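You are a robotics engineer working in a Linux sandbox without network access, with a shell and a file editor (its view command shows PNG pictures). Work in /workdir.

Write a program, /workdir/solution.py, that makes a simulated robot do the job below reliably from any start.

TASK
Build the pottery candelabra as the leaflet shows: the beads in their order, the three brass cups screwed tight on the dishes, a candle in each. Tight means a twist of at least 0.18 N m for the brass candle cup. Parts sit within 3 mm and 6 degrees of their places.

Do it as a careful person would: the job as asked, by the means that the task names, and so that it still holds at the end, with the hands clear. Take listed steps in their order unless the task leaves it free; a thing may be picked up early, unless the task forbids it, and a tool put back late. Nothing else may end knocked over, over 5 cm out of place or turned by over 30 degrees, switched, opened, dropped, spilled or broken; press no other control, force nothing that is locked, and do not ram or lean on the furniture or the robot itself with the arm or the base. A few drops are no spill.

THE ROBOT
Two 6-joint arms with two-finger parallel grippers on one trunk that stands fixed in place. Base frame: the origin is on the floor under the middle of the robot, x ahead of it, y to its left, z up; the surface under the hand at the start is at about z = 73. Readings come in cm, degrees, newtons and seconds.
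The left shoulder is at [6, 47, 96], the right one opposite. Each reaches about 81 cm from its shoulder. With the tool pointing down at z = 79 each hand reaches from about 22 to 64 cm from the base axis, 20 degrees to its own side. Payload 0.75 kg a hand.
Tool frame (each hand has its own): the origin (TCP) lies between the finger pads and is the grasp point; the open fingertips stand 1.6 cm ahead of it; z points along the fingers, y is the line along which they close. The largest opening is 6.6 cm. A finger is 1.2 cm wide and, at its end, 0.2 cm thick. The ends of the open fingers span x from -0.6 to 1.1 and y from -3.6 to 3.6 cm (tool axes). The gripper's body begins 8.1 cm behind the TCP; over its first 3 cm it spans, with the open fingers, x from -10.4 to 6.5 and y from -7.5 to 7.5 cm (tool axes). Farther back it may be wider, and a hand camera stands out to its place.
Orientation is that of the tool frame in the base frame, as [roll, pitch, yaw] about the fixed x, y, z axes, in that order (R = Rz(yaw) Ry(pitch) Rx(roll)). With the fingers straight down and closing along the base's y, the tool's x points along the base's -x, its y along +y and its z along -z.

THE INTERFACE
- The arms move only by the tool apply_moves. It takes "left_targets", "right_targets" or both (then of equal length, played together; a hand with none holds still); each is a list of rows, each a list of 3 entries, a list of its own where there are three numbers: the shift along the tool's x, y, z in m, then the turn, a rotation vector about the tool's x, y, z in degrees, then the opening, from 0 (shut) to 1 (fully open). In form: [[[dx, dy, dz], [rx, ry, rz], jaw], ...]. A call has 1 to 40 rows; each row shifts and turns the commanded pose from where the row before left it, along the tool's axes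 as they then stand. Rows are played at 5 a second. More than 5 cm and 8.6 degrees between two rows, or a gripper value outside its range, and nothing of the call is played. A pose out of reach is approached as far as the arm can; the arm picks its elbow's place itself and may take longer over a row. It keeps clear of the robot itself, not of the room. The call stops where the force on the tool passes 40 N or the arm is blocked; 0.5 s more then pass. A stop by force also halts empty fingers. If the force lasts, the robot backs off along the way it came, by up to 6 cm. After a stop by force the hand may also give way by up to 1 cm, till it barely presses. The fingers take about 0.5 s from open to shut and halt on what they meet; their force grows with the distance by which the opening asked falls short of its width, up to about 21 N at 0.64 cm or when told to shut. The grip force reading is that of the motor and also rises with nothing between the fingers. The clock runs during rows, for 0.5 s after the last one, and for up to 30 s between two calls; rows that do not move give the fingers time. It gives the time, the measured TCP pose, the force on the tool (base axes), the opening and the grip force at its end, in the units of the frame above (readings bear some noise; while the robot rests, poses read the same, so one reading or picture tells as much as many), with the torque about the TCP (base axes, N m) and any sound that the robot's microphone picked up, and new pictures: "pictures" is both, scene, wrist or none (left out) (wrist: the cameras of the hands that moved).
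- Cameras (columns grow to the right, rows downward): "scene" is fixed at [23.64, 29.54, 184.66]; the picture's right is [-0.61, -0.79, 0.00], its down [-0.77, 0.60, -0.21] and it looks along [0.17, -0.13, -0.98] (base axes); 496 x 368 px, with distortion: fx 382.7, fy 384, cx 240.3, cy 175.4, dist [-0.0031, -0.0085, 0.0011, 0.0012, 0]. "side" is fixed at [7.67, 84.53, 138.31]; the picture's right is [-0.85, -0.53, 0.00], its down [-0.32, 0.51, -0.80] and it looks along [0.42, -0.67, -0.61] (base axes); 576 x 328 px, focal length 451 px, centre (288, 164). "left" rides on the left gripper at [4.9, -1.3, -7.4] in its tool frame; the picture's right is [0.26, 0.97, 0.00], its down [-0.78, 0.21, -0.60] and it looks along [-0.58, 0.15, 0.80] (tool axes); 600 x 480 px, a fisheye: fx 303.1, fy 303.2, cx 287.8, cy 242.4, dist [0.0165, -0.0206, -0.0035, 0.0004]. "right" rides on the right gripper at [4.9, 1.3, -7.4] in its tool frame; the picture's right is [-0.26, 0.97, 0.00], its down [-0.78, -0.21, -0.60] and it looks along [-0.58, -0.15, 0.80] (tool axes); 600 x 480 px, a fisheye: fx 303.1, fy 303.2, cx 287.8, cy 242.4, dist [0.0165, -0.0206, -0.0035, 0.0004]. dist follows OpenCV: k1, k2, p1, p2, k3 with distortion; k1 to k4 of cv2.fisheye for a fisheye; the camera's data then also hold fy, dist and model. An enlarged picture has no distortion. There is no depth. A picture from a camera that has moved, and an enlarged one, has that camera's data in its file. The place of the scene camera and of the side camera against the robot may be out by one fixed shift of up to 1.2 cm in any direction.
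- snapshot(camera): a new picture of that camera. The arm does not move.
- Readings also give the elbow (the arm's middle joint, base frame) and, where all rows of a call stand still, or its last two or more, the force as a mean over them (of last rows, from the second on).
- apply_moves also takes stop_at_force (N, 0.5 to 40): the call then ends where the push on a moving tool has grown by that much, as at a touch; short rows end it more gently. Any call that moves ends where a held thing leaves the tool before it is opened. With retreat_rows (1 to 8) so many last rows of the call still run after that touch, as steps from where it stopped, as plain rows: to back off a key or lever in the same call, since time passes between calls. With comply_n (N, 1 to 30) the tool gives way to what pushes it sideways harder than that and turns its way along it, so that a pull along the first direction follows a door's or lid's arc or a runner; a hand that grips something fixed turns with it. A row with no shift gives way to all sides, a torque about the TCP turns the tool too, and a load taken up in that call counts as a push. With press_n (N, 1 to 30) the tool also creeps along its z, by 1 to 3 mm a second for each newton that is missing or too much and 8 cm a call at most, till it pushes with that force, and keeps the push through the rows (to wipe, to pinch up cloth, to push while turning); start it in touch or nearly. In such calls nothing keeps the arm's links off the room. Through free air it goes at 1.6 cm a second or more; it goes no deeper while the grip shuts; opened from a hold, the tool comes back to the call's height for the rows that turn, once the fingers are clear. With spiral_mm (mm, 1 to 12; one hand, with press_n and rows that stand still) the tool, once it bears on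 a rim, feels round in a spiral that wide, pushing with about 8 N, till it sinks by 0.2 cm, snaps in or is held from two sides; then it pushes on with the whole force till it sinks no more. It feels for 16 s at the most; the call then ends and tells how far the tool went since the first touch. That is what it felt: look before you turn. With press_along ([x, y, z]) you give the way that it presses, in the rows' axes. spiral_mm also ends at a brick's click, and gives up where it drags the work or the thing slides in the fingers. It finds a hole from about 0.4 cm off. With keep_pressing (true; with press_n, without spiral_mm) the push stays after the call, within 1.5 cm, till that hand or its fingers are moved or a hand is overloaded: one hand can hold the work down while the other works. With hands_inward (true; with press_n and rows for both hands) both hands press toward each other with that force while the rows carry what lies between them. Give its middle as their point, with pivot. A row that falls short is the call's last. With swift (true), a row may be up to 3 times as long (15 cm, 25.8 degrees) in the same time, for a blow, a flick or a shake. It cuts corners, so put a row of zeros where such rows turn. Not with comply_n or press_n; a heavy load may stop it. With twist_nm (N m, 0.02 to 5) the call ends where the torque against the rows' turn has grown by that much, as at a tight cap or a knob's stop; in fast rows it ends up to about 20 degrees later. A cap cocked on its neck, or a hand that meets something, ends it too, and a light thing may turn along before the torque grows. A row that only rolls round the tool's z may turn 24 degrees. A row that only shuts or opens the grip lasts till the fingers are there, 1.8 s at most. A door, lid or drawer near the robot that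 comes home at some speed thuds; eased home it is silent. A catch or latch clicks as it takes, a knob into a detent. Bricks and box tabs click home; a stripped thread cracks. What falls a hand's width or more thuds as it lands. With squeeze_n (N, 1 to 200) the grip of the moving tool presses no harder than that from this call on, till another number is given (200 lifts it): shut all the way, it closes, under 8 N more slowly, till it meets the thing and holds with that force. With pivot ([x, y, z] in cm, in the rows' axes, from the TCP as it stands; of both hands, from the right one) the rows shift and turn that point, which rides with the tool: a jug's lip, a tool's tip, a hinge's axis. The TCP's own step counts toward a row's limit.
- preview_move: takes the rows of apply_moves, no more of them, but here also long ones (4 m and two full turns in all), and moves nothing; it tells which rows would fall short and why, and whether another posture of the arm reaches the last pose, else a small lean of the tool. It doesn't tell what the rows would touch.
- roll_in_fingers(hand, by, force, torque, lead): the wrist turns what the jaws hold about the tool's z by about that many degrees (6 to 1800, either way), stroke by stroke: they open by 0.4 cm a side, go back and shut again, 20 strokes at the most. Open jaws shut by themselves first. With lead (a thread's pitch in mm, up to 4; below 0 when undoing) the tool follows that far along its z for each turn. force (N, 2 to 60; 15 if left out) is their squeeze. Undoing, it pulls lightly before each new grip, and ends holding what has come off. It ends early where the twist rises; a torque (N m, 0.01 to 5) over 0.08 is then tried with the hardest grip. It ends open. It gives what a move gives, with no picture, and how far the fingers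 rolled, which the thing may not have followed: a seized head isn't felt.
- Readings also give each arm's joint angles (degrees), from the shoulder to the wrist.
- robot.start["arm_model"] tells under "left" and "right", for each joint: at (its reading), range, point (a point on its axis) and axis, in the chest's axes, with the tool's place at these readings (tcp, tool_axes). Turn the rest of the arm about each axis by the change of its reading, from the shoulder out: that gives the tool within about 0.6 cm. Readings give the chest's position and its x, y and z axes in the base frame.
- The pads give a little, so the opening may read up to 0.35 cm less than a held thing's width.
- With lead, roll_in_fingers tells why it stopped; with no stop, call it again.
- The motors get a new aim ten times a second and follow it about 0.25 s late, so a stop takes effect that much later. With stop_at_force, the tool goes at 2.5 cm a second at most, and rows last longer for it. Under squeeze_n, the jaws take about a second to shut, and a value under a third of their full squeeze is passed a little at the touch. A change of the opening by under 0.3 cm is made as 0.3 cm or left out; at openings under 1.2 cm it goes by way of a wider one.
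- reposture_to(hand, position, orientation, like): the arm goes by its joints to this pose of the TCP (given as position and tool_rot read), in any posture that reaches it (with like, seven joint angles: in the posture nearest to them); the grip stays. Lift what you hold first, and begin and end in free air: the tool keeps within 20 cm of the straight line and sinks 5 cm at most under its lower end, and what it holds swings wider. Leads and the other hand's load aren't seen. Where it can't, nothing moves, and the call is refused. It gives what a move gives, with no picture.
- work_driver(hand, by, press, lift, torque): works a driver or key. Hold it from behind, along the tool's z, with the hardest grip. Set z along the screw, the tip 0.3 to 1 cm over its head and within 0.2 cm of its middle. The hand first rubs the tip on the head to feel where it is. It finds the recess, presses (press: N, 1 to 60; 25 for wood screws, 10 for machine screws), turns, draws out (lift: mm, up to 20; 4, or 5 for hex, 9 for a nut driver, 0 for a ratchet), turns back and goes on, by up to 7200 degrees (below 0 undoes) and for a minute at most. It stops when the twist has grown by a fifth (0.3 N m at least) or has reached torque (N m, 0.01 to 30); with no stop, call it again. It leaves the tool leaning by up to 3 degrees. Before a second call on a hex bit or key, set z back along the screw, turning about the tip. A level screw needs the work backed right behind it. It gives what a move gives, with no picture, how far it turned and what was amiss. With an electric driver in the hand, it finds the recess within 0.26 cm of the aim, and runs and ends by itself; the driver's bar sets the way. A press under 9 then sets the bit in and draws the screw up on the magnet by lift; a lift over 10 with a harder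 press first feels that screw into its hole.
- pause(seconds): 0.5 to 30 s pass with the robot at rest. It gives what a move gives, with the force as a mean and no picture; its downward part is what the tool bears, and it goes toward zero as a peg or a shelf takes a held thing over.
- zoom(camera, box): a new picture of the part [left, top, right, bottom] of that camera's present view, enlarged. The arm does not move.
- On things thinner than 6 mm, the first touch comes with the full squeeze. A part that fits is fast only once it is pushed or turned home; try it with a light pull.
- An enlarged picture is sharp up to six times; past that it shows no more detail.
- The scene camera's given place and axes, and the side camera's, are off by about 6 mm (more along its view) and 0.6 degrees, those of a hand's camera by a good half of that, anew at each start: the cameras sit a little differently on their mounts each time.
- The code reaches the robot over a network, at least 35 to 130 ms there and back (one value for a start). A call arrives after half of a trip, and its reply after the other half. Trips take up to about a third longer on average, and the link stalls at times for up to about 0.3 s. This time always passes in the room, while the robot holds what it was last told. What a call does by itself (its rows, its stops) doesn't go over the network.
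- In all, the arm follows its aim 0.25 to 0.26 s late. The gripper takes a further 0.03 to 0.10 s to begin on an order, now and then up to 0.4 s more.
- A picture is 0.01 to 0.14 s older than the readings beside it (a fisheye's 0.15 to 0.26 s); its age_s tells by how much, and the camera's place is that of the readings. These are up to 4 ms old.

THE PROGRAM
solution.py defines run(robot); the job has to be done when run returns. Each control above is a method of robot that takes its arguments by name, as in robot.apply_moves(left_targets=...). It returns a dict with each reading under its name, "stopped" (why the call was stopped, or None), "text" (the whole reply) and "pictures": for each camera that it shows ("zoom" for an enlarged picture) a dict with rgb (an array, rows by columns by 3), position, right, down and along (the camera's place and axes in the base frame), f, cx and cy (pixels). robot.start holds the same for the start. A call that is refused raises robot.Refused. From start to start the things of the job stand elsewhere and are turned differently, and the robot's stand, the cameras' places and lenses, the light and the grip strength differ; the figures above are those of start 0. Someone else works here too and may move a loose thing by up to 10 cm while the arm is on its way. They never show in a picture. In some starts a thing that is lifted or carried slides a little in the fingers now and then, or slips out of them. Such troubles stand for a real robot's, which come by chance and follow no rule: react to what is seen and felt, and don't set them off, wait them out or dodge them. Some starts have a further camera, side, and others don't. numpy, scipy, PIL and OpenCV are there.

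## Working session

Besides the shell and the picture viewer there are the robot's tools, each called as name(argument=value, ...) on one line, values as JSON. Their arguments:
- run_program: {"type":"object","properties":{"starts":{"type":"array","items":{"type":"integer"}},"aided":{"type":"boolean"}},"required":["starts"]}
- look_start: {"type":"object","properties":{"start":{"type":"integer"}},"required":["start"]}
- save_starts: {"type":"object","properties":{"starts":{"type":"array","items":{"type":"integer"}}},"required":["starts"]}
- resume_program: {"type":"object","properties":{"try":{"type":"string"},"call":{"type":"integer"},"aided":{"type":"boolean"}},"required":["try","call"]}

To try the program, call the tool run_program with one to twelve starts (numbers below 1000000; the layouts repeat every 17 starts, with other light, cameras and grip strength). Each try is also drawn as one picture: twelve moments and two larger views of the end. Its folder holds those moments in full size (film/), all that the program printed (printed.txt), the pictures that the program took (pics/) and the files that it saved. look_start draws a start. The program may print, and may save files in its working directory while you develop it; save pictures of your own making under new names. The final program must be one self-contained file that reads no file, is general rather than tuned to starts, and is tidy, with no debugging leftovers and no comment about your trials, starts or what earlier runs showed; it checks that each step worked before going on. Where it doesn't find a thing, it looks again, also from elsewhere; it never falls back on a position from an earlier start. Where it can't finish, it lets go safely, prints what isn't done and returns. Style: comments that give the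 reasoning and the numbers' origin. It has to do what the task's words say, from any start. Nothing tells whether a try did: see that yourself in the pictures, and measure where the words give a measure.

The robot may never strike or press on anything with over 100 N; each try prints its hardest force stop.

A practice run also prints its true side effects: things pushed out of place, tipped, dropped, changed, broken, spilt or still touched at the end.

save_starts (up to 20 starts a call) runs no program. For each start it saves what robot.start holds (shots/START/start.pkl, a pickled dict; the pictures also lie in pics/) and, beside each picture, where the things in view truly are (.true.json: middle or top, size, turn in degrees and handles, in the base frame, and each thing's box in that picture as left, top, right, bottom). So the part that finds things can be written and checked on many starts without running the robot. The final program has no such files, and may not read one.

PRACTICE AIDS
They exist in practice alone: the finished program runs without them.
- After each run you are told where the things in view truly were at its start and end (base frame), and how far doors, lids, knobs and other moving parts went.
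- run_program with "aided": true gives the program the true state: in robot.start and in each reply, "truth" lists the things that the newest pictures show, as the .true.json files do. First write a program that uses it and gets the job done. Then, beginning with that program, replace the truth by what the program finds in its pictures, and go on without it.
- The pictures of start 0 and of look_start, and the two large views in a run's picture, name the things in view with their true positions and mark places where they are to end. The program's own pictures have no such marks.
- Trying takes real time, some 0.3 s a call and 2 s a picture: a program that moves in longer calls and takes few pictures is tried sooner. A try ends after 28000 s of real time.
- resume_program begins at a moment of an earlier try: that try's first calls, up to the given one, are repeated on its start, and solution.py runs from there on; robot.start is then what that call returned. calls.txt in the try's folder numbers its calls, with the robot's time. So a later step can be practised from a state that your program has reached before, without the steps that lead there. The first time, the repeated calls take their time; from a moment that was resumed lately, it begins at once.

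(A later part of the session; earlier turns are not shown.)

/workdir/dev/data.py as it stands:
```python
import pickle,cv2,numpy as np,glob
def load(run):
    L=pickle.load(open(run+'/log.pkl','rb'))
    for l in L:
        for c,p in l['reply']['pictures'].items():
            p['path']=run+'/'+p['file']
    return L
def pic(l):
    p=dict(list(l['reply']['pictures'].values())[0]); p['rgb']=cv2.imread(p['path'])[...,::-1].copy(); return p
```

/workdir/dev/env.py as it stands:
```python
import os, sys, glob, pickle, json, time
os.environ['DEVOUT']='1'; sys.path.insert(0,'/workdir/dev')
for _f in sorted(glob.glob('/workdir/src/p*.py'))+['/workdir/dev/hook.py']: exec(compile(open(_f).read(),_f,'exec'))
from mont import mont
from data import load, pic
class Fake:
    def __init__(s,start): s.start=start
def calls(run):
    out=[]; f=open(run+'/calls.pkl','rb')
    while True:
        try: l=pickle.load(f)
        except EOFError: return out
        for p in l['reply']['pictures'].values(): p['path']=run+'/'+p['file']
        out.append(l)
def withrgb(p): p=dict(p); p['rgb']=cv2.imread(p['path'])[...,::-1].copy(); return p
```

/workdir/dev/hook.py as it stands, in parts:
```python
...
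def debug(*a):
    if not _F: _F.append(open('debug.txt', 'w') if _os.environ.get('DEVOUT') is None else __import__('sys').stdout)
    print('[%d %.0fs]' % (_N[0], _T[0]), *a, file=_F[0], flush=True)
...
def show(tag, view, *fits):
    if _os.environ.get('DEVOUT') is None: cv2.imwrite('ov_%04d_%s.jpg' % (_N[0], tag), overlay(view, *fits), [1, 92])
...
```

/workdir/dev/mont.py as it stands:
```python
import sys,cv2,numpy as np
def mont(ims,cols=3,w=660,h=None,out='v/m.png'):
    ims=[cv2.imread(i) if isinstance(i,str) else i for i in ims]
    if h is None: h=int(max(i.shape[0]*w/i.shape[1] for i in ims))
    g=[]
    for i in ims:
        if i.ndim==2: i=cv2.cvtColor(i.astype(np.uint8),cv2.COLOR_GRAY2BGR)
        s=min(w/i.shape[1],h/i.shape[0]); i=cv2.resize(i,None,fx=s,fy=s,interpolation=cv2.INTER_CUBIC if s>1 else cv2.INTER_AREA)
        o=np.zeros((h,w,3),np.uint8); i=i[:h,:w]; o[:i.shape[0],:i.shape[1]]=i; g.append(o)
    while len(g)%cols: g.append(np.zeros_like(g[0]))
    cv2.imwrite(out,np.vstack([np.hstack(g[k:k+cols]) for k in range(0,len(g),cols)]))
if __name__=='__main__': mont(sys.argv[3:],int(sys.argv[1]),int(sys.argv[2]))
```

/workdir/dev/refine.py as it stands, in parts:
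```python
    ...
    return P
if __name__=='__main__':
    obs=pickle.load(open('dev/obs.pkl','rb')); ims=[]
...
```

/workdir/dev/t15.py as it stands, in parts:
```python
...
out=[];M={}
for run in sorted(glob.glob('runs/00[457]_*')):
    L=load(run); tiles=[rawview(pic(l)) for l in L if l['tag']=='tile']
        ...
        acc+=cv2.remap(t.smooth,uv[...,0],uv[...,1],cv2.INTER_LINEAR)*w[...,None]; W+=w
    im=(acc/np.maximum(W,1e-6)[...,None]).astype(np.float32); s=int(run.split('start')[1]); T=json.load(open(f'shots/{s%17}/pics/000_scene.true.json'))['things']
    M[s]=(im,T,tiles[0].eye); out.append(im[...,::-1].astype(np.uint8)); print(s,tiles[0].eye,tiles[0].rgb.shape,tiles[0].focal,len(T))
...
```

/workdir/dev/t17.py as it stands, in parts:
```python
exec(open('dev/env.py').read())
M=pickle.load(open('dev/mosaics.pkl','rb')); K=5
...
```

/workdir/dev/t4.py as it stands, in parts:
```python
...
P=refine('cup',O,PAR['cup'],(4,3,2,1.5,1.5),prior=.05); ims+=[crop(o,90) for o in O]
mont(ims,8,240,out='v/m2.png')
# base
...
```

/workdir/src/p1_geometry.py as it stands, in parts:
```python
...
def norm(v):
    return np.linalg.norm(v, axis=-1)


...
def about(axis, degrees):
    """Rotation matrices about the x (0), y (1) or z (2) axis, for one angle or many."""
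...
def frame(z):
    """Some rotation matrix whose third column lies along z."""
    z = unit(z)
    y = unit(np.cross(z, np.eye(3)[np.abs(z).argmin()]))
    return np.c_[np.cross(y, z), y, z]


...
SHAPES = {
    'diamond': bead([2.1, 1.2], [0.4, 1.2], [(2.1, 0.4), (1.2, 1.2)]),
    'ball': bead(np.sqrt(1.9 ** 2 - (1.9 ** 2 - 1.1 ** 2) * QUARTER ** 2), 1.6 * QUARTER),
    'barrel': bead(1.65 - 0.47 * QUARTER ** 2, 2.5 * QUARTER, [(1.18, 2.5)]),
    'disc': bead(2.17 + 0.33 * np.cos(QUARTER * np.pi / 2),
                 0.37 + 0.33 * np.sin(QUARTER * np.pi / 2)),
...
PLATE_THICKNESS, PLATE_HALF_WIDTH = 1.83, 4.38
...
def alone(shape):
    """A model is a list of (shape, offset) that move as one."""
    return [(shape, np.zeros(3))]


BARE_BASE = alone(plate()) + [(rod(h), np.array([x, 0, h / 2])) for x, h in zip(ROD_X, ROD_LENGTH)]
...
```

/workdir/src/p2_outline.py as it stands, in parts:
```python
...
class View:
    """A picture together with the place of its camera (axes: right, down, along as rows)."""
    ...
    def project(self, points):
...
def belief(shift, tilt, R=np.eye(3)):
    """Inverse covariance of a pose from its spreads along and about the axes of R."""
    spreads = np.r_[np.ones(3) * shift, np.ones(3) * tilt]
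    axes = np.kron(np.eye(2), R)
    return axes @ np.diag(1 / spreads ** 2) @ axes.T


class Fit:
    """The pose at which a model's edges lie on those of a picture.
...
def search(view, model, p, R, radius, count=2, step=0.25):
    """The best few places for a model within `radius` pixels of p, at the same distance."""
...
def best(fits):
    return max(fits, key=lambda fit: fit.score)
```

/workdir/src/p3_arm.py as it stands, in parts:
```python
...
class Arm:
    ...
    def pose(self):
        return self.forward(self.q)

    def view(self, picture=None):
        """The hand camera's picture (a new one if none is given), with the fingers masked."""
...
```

```bash
cd /workdir && cat > src/p5_survey.py <<'E'
# ---------------------------------------------------------------- the table, seen from overhead

TABLE, MAT = 73.0, 73.9              # heights of the table and of the mat on it
MAP_CORNER, MAP_SCALE, MAP_SIZE = np.array([92.0, 80.0]), 5, (420, 800)    # 5 cells to the cm
MAP_HEIGHT = 75.0                    # the pictures are laid onto this plane, that of most parts

# Colours as log(red/green), log(green/blue) and log(green), less those of the ground (the mean
# of mat and table), which takes out the light and the camera's cast: mean and spread.
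COLOURS = {
    'mat': ((0.05, -0.03, -0.3), (0.04, 0.05, 0.25)),
    'table': ((-0.04, 0.03, 0.15), (0.035, 0.035, 0.2)),
    'ball': ((-0.48, -0.68, -0.15), (0.15, 0.18, 0.4)),
    'barrel': ((-0.53, 0.0, 0.1), (0.13, 0.12, 0.35)),
    'diamond': ((0.5, -0.05, -0.4), (0.17, 0.13, 0.35)),
    'disc': ((-0.08, 0.6, 0.44), (0.08, 0.2, 0.17)),
    'dish': ((-0.23, -0.24, 0.52), (0.05, 0.07, 0.22)),
    'cup': ((0.22, 0.95, -0.65), (0.17, 0.42, 0.5)),
    'candle': ((-0.1, 0.17, 0.36), (0.07, 0.06, 0.25)),
    'cloth': ((0.39, -0.13, -0.5), (0.05, 0.04, 0.2)),
    'other': ((-0.2, -0.3, -0.5), (0.4, 0.4, 0.9)),
}


def tints(rgb):
    level = np.log(rgb + np.float32(6))
    return np.stack([level[..., 0] - level[..., 1], level[..., 1] - level[..., 2], level[..., 1]], -1)


def cell(point):
    """Row and column on the map."""
    return (MAP_CORNER - np.asarray(point)[..., :2]) * MAP_SCALE


def oblong(length, width, yaw=0.0):
    """A filter kernel on the map: a round-ended bar, or a disc where it is as wide as long."""
    half = int(length / 2 * MAP_SCALE) + 1
    x, y = np.mgrid[-half:half + 1, -half:half + 1] / MAP_SCALE
    X = np.dstack([x, y]) @ about(2, yaw)[:2, :2]
    X[..., 0] = np.maximum(np.abs(X[..., 0]) - (length - width) / 2, 0)
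    return (norm(X) <= width / 2).astype(np.uint8)


def mean_over(image, kernel, hole=None):
    if hole is not None:
        kernel = kernel - np.pad(hole, (len(kernel) - len(hole)) // 2)
    return cv2.filter2D(image, -1, kernel.astype(np.float32) / kernel.sum())


class Thing:
    """A loose part: its kind, its pose, and how well it showed."""

    def __init__(self, kind, p, score):
        self.kind, self.shape, self.score = kind, SHAPES[kind], score
        self.p, self.R = p, np.eye(3)


class Survey:
    """A map of the table from nine enlarged tiles of the scene camera's view."""

    def __init__(self, robot):
        height, width = robot.start['pictures']['scene']['rgb'].shape[:2]
        cells = np.moveaxis(np.indices(MAP_SIZE), 0, -1)
        plane = np.dstack([MAP_CORNER - cells / MAP_SCALE, np.full(MAP_SIZE, MAP_HEIGHT)])
        colour, total = np.zeros(MAP_SIZE + (3,), np.float32), np.zeros(MAP_SIZE, np.float32)
        for across_, down in np.ndindex(3, 3):
            box = np.array([across_, down] * 2) * 0.32 + [0, 0, 0.36, 0.36]
            box = [int(round(side)) for side in box * ([width, height] * 2)]
            picture = robot.zoom(camera='scene', box=box)['pictures']['zoom']
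            tile = View(picture, np.array(picture['position']),
                        np.array([picture[k] for k in ('right', 'down', 'along')]))
            pixels = tile.project(plane).astype(np.float32)
            inside = np.minimum(pixels, np.array(tile.mask.shape[::-1]) - 1 - pixels).min(-1)
            weight = np.clip(inside, 0, 40)
            colour += cv2.remap(tile.smooth, pixels, None, cv2.INTER_LINEAR) * weight[..., None]
            total += weight
        self.read(colour / np.maximum(total, 1e-6)[..., None], tile.eye)

    def read(self, colour, eye):
        """Sort the map's cells by colour, and find the mat and the big obstacles."""
        self.eye, self.shift = eye, np.zeros(3)
        self.colour = colour  #DEV
        tint = tints(colour)
        # In front of the robot most of what shows is dark mat or light table.
        (top, left), (bottom, right) = cell([[70, 45], [25, -35]]).astype(int)
        sample = tint[top:bottom:3, left:right:3][colour[top:bottom:3, left:right:3, 0] > 0]
        grounds = np.percentile(sample, [25, 80], axis=0)
        grounds[:, :2] = np.median(sample[:, :2], axis=0)
        for _ in range(5):
            nearer = norm((sample[:, None] - grounds) * [1, 1, 0.25]).argmin(1)
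            grounds = np.array([np.median(sample[nearer == i], axis=0) for i in (0, 1)])
        tint -= grounds.mean(0)
        odds = {name: np.exp(-0.5 * (((tint - mean) / spread) ** 2).sum(-1)) / np.prod(spread)
                for name, (mean, spread) in COLOURS.items()}
        total = sum(odds.values()) + 0.02
        self.share = {name: (odd / total).astype(np.float32) for name, odd in odds.items()}
        self.ground = self.share['mat'] + self.share['table']

        def large(share, width):
            """Where a colour fills patches at least this wide."""
            patch = (mean_over(share, oblong(1.5, 1.5)) > 0.5).astype(np.uint8)
            patch = cv2.morphologyEx(patch, cv2.MORPH_CLOSE, oblong(1.5, 1.5))
            return cv2.morphologyEx(patch, cv2.MORPH_OPEN, oblong(width, width))
        self.cloth = large(self.share['cloth'] + self.share['diamond'], 5.5)
        self.leaflet = large((1 - self.ground) * (np.arange(MAP_SIZE[0]) < cell([68, 0])[0])[:, None]
                             .astype(np.float32), 9)
        self.leaflet &= mean_over(self.share['dish'], oblong(12, 12)) > 0.15
        # The mat is the dark patch in the middle; parts on it may have bitten off corners.
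        dark = (cv2.blur(self.share['mat'] * (tint[..., 2] < -0.05), (3, 3)) > 0.5).astype(np.uint8)
        _, patches = cv2.connectedComponents(cv2.morphologyEx(dark, cv2.MORPH_OPEN, oblong(2, 2)))
        middle = patches[top:bottom, left:right]
        mat = np.argwhere(patches == np.bincount(middle[middle > 0], minlength=2).argmax())
        self.mat = np.zeros(MAP_SIZE, np.uint8)
        if len(mat):
            corners = cv2.boxPoints(cv2.minAreaRect(mat[:, ::-1].astype(np.float32)))
            cv2.fillPoly(self.mat, [np.round(corners).astype(np.int32)], 1)

    def place(self, row_column, height):
        """The point at this height that shows at a cell of the map."""
        seen = np.r_[MAP_CORNER - np.array(row_column) / MAP_SCALE, MAP_HEIGHT]
        return self.eye + (seen - self.eye) * (height - self.eye[2]) / (MAP_HEIGHT - self.eye[2])

    def shown_at(self, points):
        """The cells of the map at which points show."""
        rays = points - self.eye
        return cell(self.eye + rays * (MAP_HEIGHT - self.eye[2]) / rays[..., 2:])

    def floor(self, row_column):
        row, column = np.clip(np.round(row_column).astype(int), 0, np.array(MAP_SIZE) - 1)
        return MAT if self.mat[row, column] else TABLE

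    def find_base(self):
        """The plate's pose, but for which end is which, or None."""
        pale = cv2.resize(self.share['dish'] * (1 - self.leaflet), None, fx=0.5, fy=0.5,
                          interpolation=cv2.INTER_AREA)
        found = []
        for yaw in range(0, 180, 3):
            inner, outer = oblong(14.2, 4.4, yaw), oblong(16.2, 6.4, yaw)   # at half scale
            match = mean_over(pale, inner) - mean_over(pale, outer, inner)
            found.append((match.max(), yaw, np.unravel_index(match.argmax(), match.shape)))
        score, yaw, where = max(found)
        where, along = 2 * np.array(where) + 0.5, about(2, yaw)[:, 0]
        debug('base in map %.2f' % score, yaw)  #DEV
        if score < 0.35:
            return None
        floors = [self.floor(where + MAP_SCALE * x * along[:2]) for x in (-12, 0, 12)]
        height = (np.mean(floors) + floors[1]) / 2 + PLATE_THICKNESS
        return self.place(where, height), about(2, yaw)

    def find_things(self, model, p, R):
        """All that may be loose parts, beside the candelabra that stands at this pose."""
        taken = self.leaflet.copy()
        for shape, offset in model:
            outline = cv2.convexHull(self.shown_at((shape.cloud + offset) @ R.T + p)
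                                     .astype(np.int32)[:, ::-1].copy())
            cv2.fillPoly(taken, [outline], 1)
        taken = cv2.dilate(taken, oblong(1.4, 1.4)) | self.cloth
        things = []
        for kind in ('ball', 'barrel', 'diamond', 'dish', 'disc', 'cup', 'candle'):
            shape = SHAPES[kind]
            share = self.share[kind] + (kind == 'diamond') * self.share['cloth']
            # A part fills a disc with its colour and has bare ground round it.
            core, reach = 1.7 * shape.radius, 2 * max(shape.radius, shape.half) + 0.6
            ring = oblong(reach + 2, reach + 2), oblong(reach, reach)
            match = ((mean_over(share * (1 - taken), oblong(core, core)) - mean_over(share, *ring))
                     * np.clip(2 * mean_over(self.ground, *ring), 0, 1))
            while match.max() > 0.25:
                where = np.array(np.unravel_index(match.argmax(), MAP_SIZE))
                score, cells = match.max(), np.argwhere(share * (1 - taken) > 0.5)
                cv2.circle(match, tuple(where[::-1].tolist()), int(0.7 * reach * MAP_SCALE), 0, -1)
                for _ in range(2):
                    blob = cells[norm(cells - where) < 0.5 * reach * MAP_SCALE]
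                    where = blob.mean(0) if len(blob) else where
                things.append(Thing(kind, self.place(where, self.floor(where) + shape.half), score))
                if score > 0.45:
                    cv2.circle(taken, tuple(int(c) for c in where[::-1]),
                               int((shape.radius + 0.5) * MAP_SCALE), 1, -1)
        return things


E
cat > dev/t18.py <<'E'
exec(open('dev/env.py').read())
class Tiles:
    def __init__(s,run):
        L=load(run); s.t=[pic(l) for l in L if l['tag']=='tile']; s.start={'pictures':{'scene':{'rgb':np.zeros((368,496,3))}}}
    def zoom(s,**k): return {'pictures':{'zoom':s.t.pop(0)}}
def drawsurvey(S,things,B=None):
    im=S.colour[...,::-1].astype(np.uint8).copy()
    for m,c in ((S.mat,(255,255,0)),(S.cloth,(0,255,255)),(S.leaflet,(255,0,255))): cv2.drawContours(im,cv2.findContours(m,cv2.RETR_LIST,cv2.CHAIN_APPROX_NONE)[0],-1,c,1)
    for t in things:
        r,c=S.shown_at(t.p).astype(int); cv2.putText(im,'%s %.2f'%(t.kind[:4],t.score),(int(c)-20,int(r)-12),0,.4,(255,255,255),1,cv2.LINE_AA); cv2.circle(im,(int(c),int(r)),2,(0,255,0),-1)
    if B is not None:
        for x in (-14,0,14): r,c=S.shown_at(B[0]+B[1][:,0]*x).astype(int); cv2.circle(im,(int(c),int(r)),3,(255,0,0),-1)
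    return im
if __name__=='__main__':
  out=[]
  for run in sorted(glob.glob('runs/00[457]_*')):
    r=Tiles(run)
    if not r.t: continue
    t0=time.time(); S=Survey(r); t1=time.time(); B=S.find_base(); t2=time.time(); th=S.find_things(BARE_BASE,*B); t3=time.time()
    s=int(run.split('start')[1]); T=json.load(open(f'shots/{s%17}/pics/000_scene.true.json'))['things']
    off=B[0][:2]-T[0]['centre'][:2]; err=[]
    for t in T[1:]:
        k={'drip':'dish','beeswax':'candle'}.get(t['name'].split()[0],t['name'].split()[0]); c=[x for x in th if x.kind==k]
        err.append(min(norm(x.p[:2]-off-t['centre'][:2]) for x in c) if c else 99)
    print(s,'t %.1f %.1f %.1f'%(t1-t0,t2-t1,t3-t2),'off',off,'max err %.1f'%max(err),{k:[round(float(x.score),2) for x in th if x.kind==k] for k in SHAPES})
    out.append(drawsurvey(S,th,B))
  mont(out[:6],2,800); mont(out[6:],2,800,out='v/m2.png')
E
python dev/t18.py
```

```text
[0 0s] base in map 0.88 51
17 t 0.7 0.8 0.3 off [0.4 0.3] max err 0.6 {'diamond': [0.89, 0.89], 'ball': [0.92, 0.92, 0.88], 'barrel': [0.91], 'disc': [0.92, 0.82, 0.79], 'dish': [0.97, 0.97, 0.97, 0.43], 'cup': [0.95, 0.94, 0.93, 0.27], 'candle': [0.96, 0.95, 0.95, 0.25]}
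[0 0s] base in map 0.80 117
22 t 0.7 0.8 0.3 off [-0.4 -0. ] max err 1.4 {'diamond': [0.94, 0.88], 'ball': [0.93, 0.92, 0.88], 'barrel': [0.91], 'disc': [0.93, 0.92, 0.92], 'dish': [0.98, 0.97, 0.97, 0.26], 'cup': [0.94, 0.93, 0.89, 0.27], 'candle': [0.95, 0.94, 0.93]}
[0 0s] base in map 0.85 81
26 t 0.7 0.8 0.3 off [0.64 1.38] max err 1.2 {'diamond': [0.88, 0.87], 'ball': [0.92, 0.92, 0.88], 'barrel': [0.91], 'disc': [0.92, 0.92, 0.91], 'dish': [0.98, 0.97, 0.97, 0.59, 0.45, 0.39, 0.33, 0.28], 'cup': [0.95, 0.92, 0.92, 0.42, 0.33, 0.29], 'candle': [0.95, 0.95, 0.91, 0.28]}
[0 0s] base in map 0.83 138
29 t 0.7 0.8 0.3 off [ 1.71 -0.31] max err 1.3 {'diamond': [0.86, 0.82], 'ball': [0.91, 0.91, 0.88], 'barrel': [0.89], 'disc': [0.93, 0.92, 0.87], 'dish': [0.97, 0.97, 0.95], 'cup': [0.89, 0.89, 0.6, 0.35, 0.27], 'candle': [0.93, 0.93, 0.89, 0.26]}
[0 0s] base in map 0.85 144
30 t 0.7 0.9 0.3 off [-0.53 -0.7 ] max err 0.9 {'diamond': [0.87, 0.86, 0.39], 'ball': [0.9, 0.89, 0.85], 'barrel': [0.96], 'disc': [0.83, 0.76, 0.67], 'dish': [0.96, 0.96, 0.96, 0.34, 0.27, 0.26], 'cup': [0.93, 0.62, 0.56, 0.43, 0.3], 'candle': [0.94, 0.93, 0.65, 0.32]}
[0 0s] base in map 0.83 90
32 t 0.8 1.0 0.4 off [ 1.25 -0.36] max err 1.2 {'diamond': [0.94, 0.86], 'ball': [0.92, 0.91, 0.88], 'barrel': [0.91], 'disc': [0.93, 0.92, 0.91], 'dish': [0.97, 0.97, 0.97], 'cup': [0.92, 0.91, 0.9], 'candle': [0.96, 0.95, 0.87, 0.5]}
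[0 0s] base in map 0.84 84
1 t 0.8 0.8 0.3 off [-1.65  0.9 ] max err 1.0 {'diamond': [0.96, 0.84, 0.26], 'ball': [0.92, 0.92, 0.9], 'barrel': [0.89], 'disc': [0.93, 0.93, 0.76], 'dish': [0.98, 0.97, 0.97], 'cup': [0.92, 0.89, 0.88, 0.26], 'candle': [0.94, 0.94, 0.93]}
[0 0s] base in map 0.74 0
14 t 0.7 1.0 0.4 off [-0.1   0.87] max err 1.0 {'diamond': [0.87, 0.76], 'ball': [0.92, 0.89, 0.89], 'barrel': [0.93], 'disc': [0.92, 0.92, 0.89], 'dish': [0.97, 0.97, 0.97], 'cup': [0.93, 0.93, 0.9], 'candle': [0.96, 0.95, 0.95]}
[0 0s] base in map 0.88 96
16 t 0.8 0.9 0.4 off [-0.57  2.15] max err 1.1 {'diamond': [0.91, 0.8, 0.34], 'ball': [0.9, 0.88, 0.88], 'barrel': [0.88], 'disc': [0.93, 0.61, 0.26], 'dish': [0.97, 0.97, 0.97, 0.28], 'cup': [0.92, 0.9, 0.44, 0.27], 'candle': [0.93, 0.91, 0.72, 0.52, 0.45]}
```

View /workdir/v/m.png

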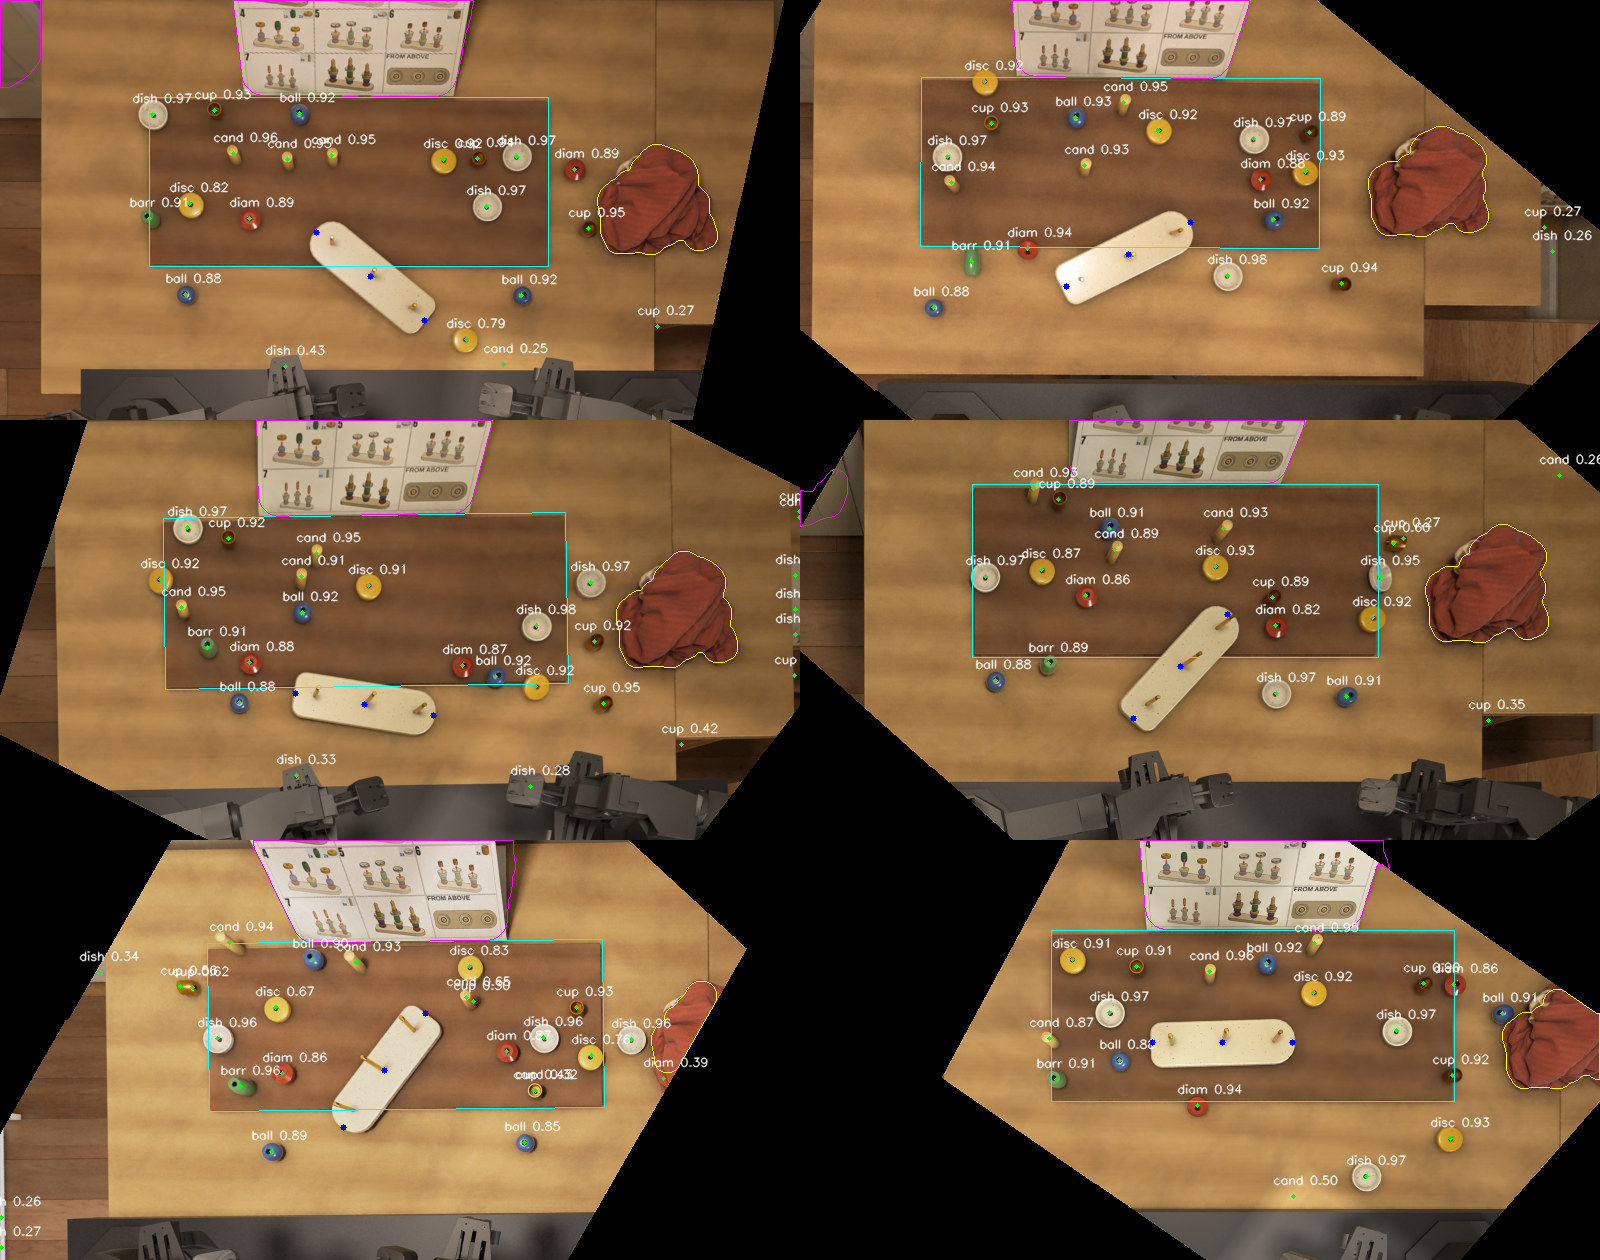

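```bash
cd /workdir && cat > /tmp/a.py <<'E'
import cv2
im=cv2.imread('v/m2.png'); cv2.imwrite('v/m.png',cv2.resize(im[420:,:800],None,fx=1.8,fy=1.8,interpolation=cv2.INTER_CUBIC))
E
python /tmp/a.py
```

```text
(no output)
```

View /workdir/v/m.png

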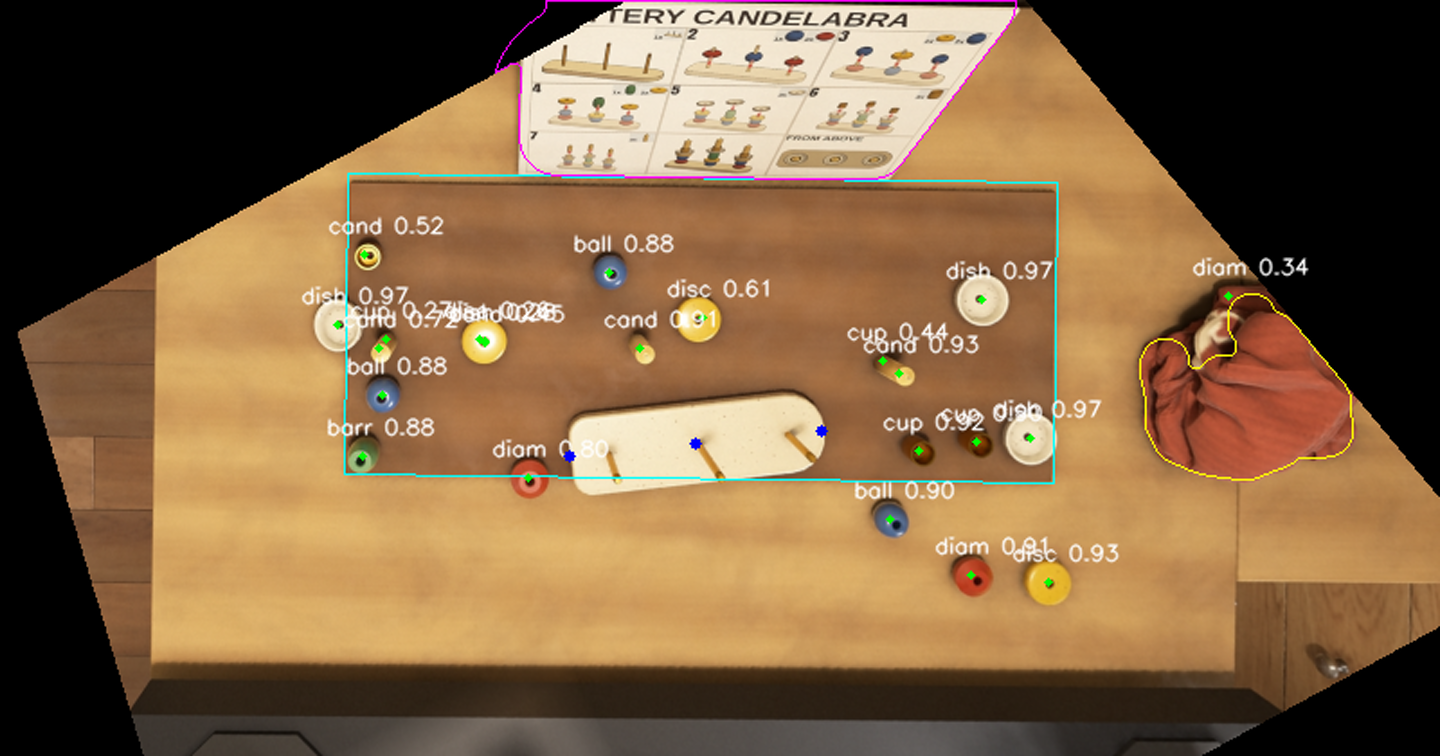

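```bash
cd /workdir && python - <<'E'
import re
s=open('src/p5_survey.py').read()
s=s.replace("""        for across_, down in np.ndindex(3, 3):
            box = np.array([across_, down] * 2) * 0.32""","""        self.tiles = []
        for column, row in np.ndindex(3, 3):
            box = np.array([column, row] * 2) * 0.32""")
s=s.replace("""            total += weight
""","""            total += weight
            self.tiles.append(tile)
""")
open('src/p5_survey.py','w').write(s)
E
cat > dev/t19.py <<'E'
__name__='x'; exec(open('dev/t18.py').read())
for run in sorted(glob.glob('runs/00[457]_*')):
    s=int(run.split('start')[1])
    if s not in (16,30,29): continue
    r=Tiles(run); S=Survey(r); B=S.find_base(); th=S.find_things(BARE_BASE,*B); print(s)
    for t in th:
        if t.kind not in ('disc','dish','cup','candle'): continue
        w=S.shown_at(t.p); tile=max(S.tiles,key=lambda v:np.minimum(v.project(t.p),np.array(v.mask.shape[::-1])-v.project(t.p)).min())
        line=''
        for k in ('dish','disc','cup','candle'):
            sh=SHAPES[k]; p=S.place(w,S.floor(w)+sh.half)
            f=best(Fit(tile,alone(sh),(q,np.eye(3)),belief([.7,.7,.2],4),(3,2,1.5,1.5),step=.2) for q in search(tile,alone(sh),p,np.eye(3),14,2))
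            line+=' %s %.2f'%(k,f.score)
            if k in('cup','candle'):
                p=S.place(w,S.floor(w)+sh.radius)
                g=best(Fit(tile,alone(sh),(p,about(2,a)@about(1,90)),belief([.7,.7,.2],[3,3,15]),(6,4,3,2,1.5,1.5),step=.2) for a in range(0,360,45)); line+='/%.2f'%g.score
        print('  ',t.kind.ljust(6),'%.2f'%t.score,t.p[:2].round(0),line)
E
python dev/t19.py
```

```text
[0 0s] base in map 0.83 138
29
   dish   0.97 [61. 43.]  dish 0.79 disc 0.52 cup 0.45/0.50 candle 0.53/0.43
   dish   0.97 [ 38. -16.]  dish 0.73 disc 0.63 cup 0.42/0.48 candle 0.42/0.45
   dish   0.95 [ 61. -37.]  dish 0.51 disc 0.56 cup 0.54/0.49 candle 0.49/0.54
   disc   0.93 [63. -3.]  dish 0.42 disc 0.70 cup 0.37/0.49 candle 0.47/0.41
   disc   0.92 [ 53. -35.]  dish 0.44 disc 0.75 cup 0.41/0.51 candle 0.45/0.51
   disc   0.87 [62. 32.]  dish 0.43 disc 0.73 cup 0.38/0.44 candle 0.53/0.41
   cup    0.89 [ 56. -14.]  dish 0.29 disc 0.40 cup 0.72/0.49 candle 0.49/0.34
   cup    0.89 [76. 28.]  dish 0.36 disc 0.45 cup 0.69/0.59 candle 0.52/0.39
   cup    0.60 [ 68. -39.]  dish 0.35 disc 0.36 cup 0.52/0.87 candle 0.55/0.60
   cup    0.35 [ 32. -58.]  dish 0.37 disc 0.38 cup 0.45/0.71 candle 0.59/0.45
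   cup    0.27 [ 68. -41.]  dish 0.34 disc 0.35 cup 0.52/0.50 candle 0.56/0.49
   candle 0.93 [77. 33.]  dish 0.30 disc 0.35 cup 0.44/0.48 candle 0.90/0.53
   candle 0.93 [69. -4.]  dish 0.27 disc 0.31 cup 0.43/0.45 candle 0.89/0.60
   candle 0.89 [65. 18.]  dish 0.26 disc 0.33 cup 0.46/0.64 candle 0.94/0.53
   candle 0.26 [ 80. -71.]  dish 0.15 disc 0.13 cup 0.14/0.13 candle 0.14/0.21
[0 0s] base in map 0.85 144
30
   dish   0.96 [ 52. -46.]  dish 0.69 disc 0.48 cup 0.26/0.33 candle 0.44/0.34
   dish   0.96 [ 53. -29.]  dish 0.76 disc 0.49 cup 0.39/0.31 candle 0.40/0.35
   dish   0.96 [52. 37.]  dish 0.60 disc 0.56 cup 0.35/0.37 candle 0.38/0.40
   dish   0.34 [66. 61.]  dish 0.35 disc 0.49 cup 0.52/0.51 candle 0.37/0.69
   dish   0.27 [10. 81.]  dish 0.23 disc 0.27 cup 0.42/0.27 candle 0.36/0.36
   dish   0.26 [17. 81.]  dish 0.28 disc 0.28 cup 0.31/0.22 candle 0.26/0.37
   disc   0.83 [ 67. -14.]  dish 0.39 disc 0.67 cup 0.37/0.43 candle 0.49/0.37
   disc   0.76 [ 49. -38.]  dish 0.40 disc 0.76 cup 0.40/0.36 candle 0.57/0.37
   disc   0.67 [59. 25.]  dish 0.45 disc 0.83 cup 0.37/0.44 candle 0.41/0.40
   cup    0.93 [ 58. -35.]  dish 0.22 disc 0.31 cup 0.81/0.51 candle 0.61/0.32
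   cup    0.62 [63. 42.]  dish 0.26 disc 0.30 cup 0.43/0.85 candle 0.41/0.37
   cup    0.56 [63. 44.]  dish 0.26 disc 0.30 cup 0.39/0.46 candle 0.42/0.47
   cup    0.43 [ 42. -27.]  dish 0.31 disc 0.35 cup 0.81/0.59 candle 0.78/0.39
   cup    0.30 [ 60. -15.]  dish 0.30 disc 0.38 cup 0.35/0.57 candle 0.89/0.38
   candle 0.94 [70. 33.]  dish 0.25 disc 0.35 cup 0.37/0.65 candle 0.75/0.72
   candle 0.93 [66.  8.]  dish 0.34 disc 0.39 cup 0.36/0.72 candle 0.90/0.70
   candle 0.65 [ 60. -14.]  dish 0.29 disc 0.39 cup 0.36/0.60 candle 0.89/0.37
   candle 0.32 [ 42. -27.]  dish 0.30 disc 0.36 cup 0.81/0.49 candle 0.75/0.38
[0 0s] base in map 0.88 96
16
   dish   0.97 [56. 43.]  dish 0.59 disc 0.54 cup 0.40/0.44 candle 0.43/0.43
   dish   0.97 [ 43. -35.]  dish 0.69 disc 0.43 cup 0.35/0.40 candle 0.44/0.40
   dish   0.97 [ 59. -29.]  dish 0.65 disc 0.55 cup 0.39/0.38 candle 0.42/0.37
   dish   0.28 [54. 26.]  dish 0.48 disc 0.75 cup 0.38/0.46 candle 0.62/0.42
   disc   0.93 [ 27. -37.]  dish 0.37 disc 0.72 cup 0.41/0.47 candle 0.37/0.43
   disc   0.61 [57.  2.]  dish 0.43 disc 0.68 cup 0.39/0.45 candle 0.52/0.33
   disc   0.26 [54. 27.]  dish 0.45 disc 0.75 cup 0.39/0.54 candle 0.65/0.40
   cup    0.92 [ 42. -22.]  dish 0.27 disc 0.31 cup 0.68/0.55 candle 0.51/0.32
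   cup    0.90 [ 43. -28.]  dish 0.25 disc 0.35 cup 0.69/0.57 candle 0.56/0.31
   cup    0.44 [ 52. -18.]  dish 0.23 disc 0.32 cup 0.37/0.60 candle 0.93/0.40
   cup    0.27 [54. 37.]  dish 0.21 disc 0.30 cup 0.30/0.42 candle 0.96/0.48
   candle 0.93 [ 51. -19.]  dish 0.23 disc 0.31 cup 0.36/0.51 candle 0.93/0.52
   candle 0.91 [54.  9.]  dish 0.18 disc 0.29 cup 0.35/0.53 candle 0.87/0.33
   candle 0.72 [54. 37.]  dish 0.25 disc 0.31 cup 0.32/0.48 candle 0.96/0.36
   candle 0.52 [64. 39.]  dish 0.23 disc 0.29 cup 0.77/0.61 candle 0.72/0.38
   candle 0.45 [54. 26.]  dish 0.48 disc 0.75 cup 0.38/0.47 candle 0.63/0.41
```

```bash
cd /workdir && python - <<'E'
s=open('src/p5_survey.py').read()
i=s.index("    def find_things")
s=s[:i]+'''    def patch(self, model, p, R):
        """The cells of the map that a model covers."""
        covered = np.zeros(MAP_SIZE, np.uint8)
        for shape, offset in model:
            cells = self.shown_at((shape.cloud + offset) @ R.T + p)[:, ::-1]
            cv2.fillPoly(covered, [cv2.convexHull(np.round(8 * cells).astype(np.int32))], 1, shift=3)
        return covered

    def hints(self, free):
        """Patches of a part's colour and size with bare ground round them: (kind, cells)."""
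        for kind, shape in SHAPES.items():
            share = self.share[kind] + (kind == 'diamond') * self.share['cloth']
            core, reach = 1.7 * shape.radius, 2 * max(shape.radius, shape.half) + 0.6
            ring = oblong(reach + 2, reach + 2), oblong(reach, reach)
            match = ((mean_over(share * free, oblong(core, core)) - mean_over(share, *ring))
                     * np.clip(2 * mean_over(self.ground, *ring), 0, 1))
            cells = np.argwhere(self.ground < 0.5 * free)
            while match.max() > 0.2:
                where = np.unravel_index(match.argmax(), MAP_SIZE)
                cv2.circle(match, (int(where[1]), int(where[0])), int(0.6 * reach * MAP_SCALE), 0, -1)
                for _ in range(3):
                    blob = cells[norm(cells - where) < 0.5 * reach * MAP_SCALE]
                    where = blob.mean(0) if len(blob) else where
                if len(blob) > 20:
                    yield kind, blob

    def try_as(self, kind, blob, lying):
        """The thing that a patch shows if it is of this kind, scored by outline and colour."""
        shape, where = SHAPES[kind], blob.mean(0)
        p = self.place(where, self.floor(where) + (shape.radius if lying else shape.half))
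        tile = min(self.tiles, key=lambda t: np.abs(t.project(p) / t.mask.shape[::-1] - 0.5).max())
        if lying:
            along = np.r_[np.linalg.eigh(np.cov(blob.T))[1][:, 1], 0]
            starts = [(p, frame(along @ about(2, yaw))) for yaw in (-35, 0, 35, 145, 180, 215)]
        else:
            starts = [(q, np.eye(3)) for q in search(tile, alone(shape), p, np.eye(3), 14)]
        fit = best(Fit(tile, alone(shape), start, belief([0.7, 0.7, 0.2], [4, 4, 15]),
                       (5, 3, 2, 1.5, 1.5)) for start in starts)
        patch = self.patch(alone(shape), fit.p, fit.R)
        inside, border = patch > 0, cv2.dilate(patch, oblong(1.4, 1.4)) > patch
        if not inside.any():
            return Thing(kind, p, np.eye(3), 0), inside
        contrast = self.ground[border].mean() - self.ground[inside].mean()
        score = 0.35 * fit.score + 0.4 * contrast + 0.25 * self.share[kind][inside].mean()
        return Thing(kind, fit.p, fit.R if lying else np.eye(3), score), inside

    def find_things(self, model, p, R):
        """All that may be loose parts, beside the candelabra that stands at this pose."""
        taken = cv2.dilate(self.patch(model, p, R), oblong(1.4, 1.4)) | self.leaflet | self.cloth
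        taken[int(cell([16, 0])[0]):] = 1                  # the robot's own place
        # Glare and shade make the yellowish parts look alike, so each is tried as all of them.
        alike, guesses = ('disc', 'dish', 'cup', 'candle'), []
        for hint, blob in self.hints(1 - taken):
            for kind in alike if hint in alike else (hint,):
                guesses += [self.try_as(kind, blob, lying)
                            for lying in range(1 + (kind in ('barrel', 'cup', 'candle')))]
        things = []
        for thing, inside in sorted(guesses, key=lambda guess: -guess[0].score):
            if thing.score > 0.4 and taken[inside].mean() < 0.35:
                things.append(thing)
                taken |= inside
        return things


'''
s=s.replace("""    def __init__(self, kind, p, score):
        self.kind, self.shape, self.score = kind, SHAPES[kind], score
        self.p, self.R = p, np.eye(3)""","""    def __init__(self, kind, p, R, score):
        self.kind, self.shape, self.p, self.R, self.score = kind, SHAPES[kind], p, R, score""")
open('src/p5_survey.py','w').write(s)
t=open('dev/t18.py').read()
t=t.replace("[round(float(x.score),2) for x in th if x.kind==k]","' '.join('%.2f%s'%(x.score,'L'*int(x.R[2,2]<.5)) for x in th if x.kind==k)")
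open('dev/t18.py','w').write(t)
E
python dev/t18.py | grep -v "base in"
```

```text
17 t 1.1 1.7 6.8 off [0.4 0.3] max err 0.4 {'diamond': '0.85 0.81', 'ball': '0.86 0.78 0.77', 'barrel': '0.82', 'disc': '0.80 0.79 0.78', 'dish': '0.88 0.86 0.85', 'cup': '0.80 0.79 0.76', 'candle': '0.89 0.85 0.80'}
22 t 0.9 0.8 5.6 off [-0.4 -0. ] max err 1.3 {'diamond': '0.85 0.79', 'ball': '0.82 0.78 0.76', 'barrel': '0.89L', 'disc': '0.79 0.76 0.75', 'dish': '0.90 0.87 0.85', 'cup': '0.83 0.81 0.73', 'candle': '0.83 0.81 0.80'}
26 t 0.7 0.8 6.5 off [0.64 1.38] max err 1.3 {'diamond': '0.83 0.82', 'ball': '0.84 0.83 0.82', 'barrel': '0.83', 'disc': '0.79 0.78 0.74', 'dish': '0.85 0.84 0.83', 'cup': '0.81 0.80 0.79 0.44L', 'candle': '0.84 0.82 0.81 0.51L 0.45L'}
29 t 0.7 0.8 6.5 off [ 1.71 -0.31] max err 20.1 {'diamond': '0.83 0.80', 'ball': '0.84 0.83 0.81', 'barrel': '0.79', 'disc': '0.79 0.77 0.77', 'dish': '0.87 0.86 0.67', 'cup': '0.86L 0.83 0.79', 'candle': '0.79 0.77'}
30 t 0.6 0.8 6.2 off [-0.53 -0.7 ] max err 0.8 {'diamond': '0.82 0.77', 'ball': '0.81 0.76 0.74', 'barrel': '0.84', 'disc': '0.79 0.78 0.76', 'dish': '0.84 0.84 0.81', 'cup': '0.85L 0.83 0.64', 'candle': '0.70 0.68 0.67'}
32 t 0.7 1.1 4.4 off [ 1.25 -0.36] max err 1.2 {'diamond': '0.83 0.71', 'ball': '0.85 0.83 0.73', 'barrel': '0.81', 'disc': '0.88 0.85 0.81', 'dish': '0.90 0.90 0.86', 'cup': '0.84 0.83 0.78', 'candle': '0.81 0.81 0.78'}
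1 t 0.7 0.8 6.2 off [-1.65  0.9 ] max err 0.5 {'diamond': '0.84 0.69', 'ball': '0.79 0.78 0.77', 'barrel': '0.79', 'disc': '0.80 0.75 0.72', 'dish': '0.89 0.87 0.79', 'cup': '0.83 0.83 0.69', 'candle': '0.78 0.78 0.74'}
14 t 0.9 0.8 4.7 off [-0.1   0.87] max err 18.6 {'diamond': '0.85 0.84', 'ball': '0.86 0.83 0.76', 'barrel': '0.83', 'disc': '0.84 0.83 0.79', 'dish': '0.86 0.85 0.72', 'cup': '0.80 0.79 0.69', 'candle': '0.83 0.83'}
16 t 0.8 0.9 9.4 off [-0.57  2.15] max err 0.6 {'diamond': '0.84 0.78', 'ball': '0.81 0.80 0.76', 'barrel': '0.73', 'disc': '0.80 0.74 0.71', 'dish': '0.79 0.79 0.76', 'cup': '0.80 0.78 0.61', 'candle': '0.73 0.72 0.69'}
```

```bash
cd /workdir && python - <<'E'
s=open('src/p5_survey.py').read()
s=s.replace("""            cells = np.argwhere(self.ground < 0.5 * free)
""","""            cells = np.argwhere((share + self.share['other']) * free > 0.3)
""")
open('src/p5_survey.py','w').write(s)
E
python dev/t18.py | grep -v "base in"
```

```text
17 t 0.9 0.8 7.8 off [0.4 0.3] max err 0.4 {'diamond': '0.85 0.81', 'ball': '0.86 0.78 0.77', 'barrel': '0.82', 'disc': '0.80 0.79 0.78', 'dish': '0.88 0.86 0.85', 'cup': '0.79 0.79 0.76', 'candle': '0.89 0.85 0.80'}
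22 t 0.8 0.8 5.6 off [-0.4 -0. ] max err 1.3 {'diamond': '0.85 0.79', 'ball': '0.82 0.77 0.76', 'barrel': '0.89L', 'disc': '0.79 0.76 0.75', 'dish': '0.90 0.86 0.85', 'cup': '0.83 0.81 0.69', 'candle': '0.84 0.80 0.80'}
26 t 0.7 0.8 6.5 off [0.64 1.38] max err 1.3 {'diamond': '0.83 0.82', 'ball': '0.84 0.83 0.82', 'barrel': '0.83', 'disc': '0.80 0.78 0.74', 'dish': '0.85 0.85 0.83', 'cup': '0.81 0.80 0.78 0.44L', 'candle': '0.84 0.82 0.81 0.50L 0.45L'}
29 t 0.6 0.8 7.0 off [ 1.71 -0.31] max err 1.0 {'diamond': '0.83 0.80', 'ball': '0.83 0.83 0.81', 'barrel': '0.79', 'disc': '0.79 0.77 0.77', 'dish': '0.87 0.86 0.67', 'cup': '0.85L 0.83 0.78', 'candle': '0.79 0.78 0.77'}
30 t 0.6 0.7 5.9 off [-0.53 -0.7 ] max err 0.8 {'diamond': '0.82 0.77', 'ball': '0.81 0.76 0.75', 'barrel': '0.84', 'disc': '0.79 0.78 0.75', 'dish': '0.84 0.84 0.80', 'cup': '0.82 0.66 0.59', 'candle': '0.69 0.68 0.67'}
32 t 0.6 0.7 4.2 off [ 1.25 -0.36] max err 1.2 {'diamond': '0.83 0.71', 'ball': '0.85 0.83 0.72', 'barrel': '0.81', 'disc': '0.88 0.86 0.81', 'dish': '0.90 0.90 0.86', 'cup': '0.83 0.83 0.75', 'candle': '0.81 0.81 0.78'}
1 t 0.5 0.7 4.5 off [-1.65  0.9 ] max err 0.5 {'diamond': '0.84 0.69', 'ball': '0.79 0.78 0.77', 'barrel': '0.79', 'disc': '0.80 0.76 0.72', 'dish': '0.89 0.87 0.78', 'cup': '0.83 0.83 0.68', 'candle': '0.78 0.78 0.74'}
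14 t 0.5 0.7 3.8 off [-0.1   0.87] max err 0.9 {'diamond': '0.85 0.84', 'ball': '0.86 0.83 0.76', 'barrel': '0.83', 'disc': '0.84 0.84 0.83', 'dish': '0.86 0.85 0.73', 'cup': '0.80 0.79 0.69L', 'candle': '0.83 0.81 0.78'}
16 t 0.6 0.7 8.1 off [-0.57  2.15] max err 0.6 {'diamond': '0.84 0.79', 'ball': '0.81 0.80 0.76', 'barrel': '0.73', 'disc': '0.80 0.74 0.71', 'dish': '0.79 0.79 0.76', 'cup': '0.80 0.78 0.61', 'candle': '0.73 0.72 0.70'}
```

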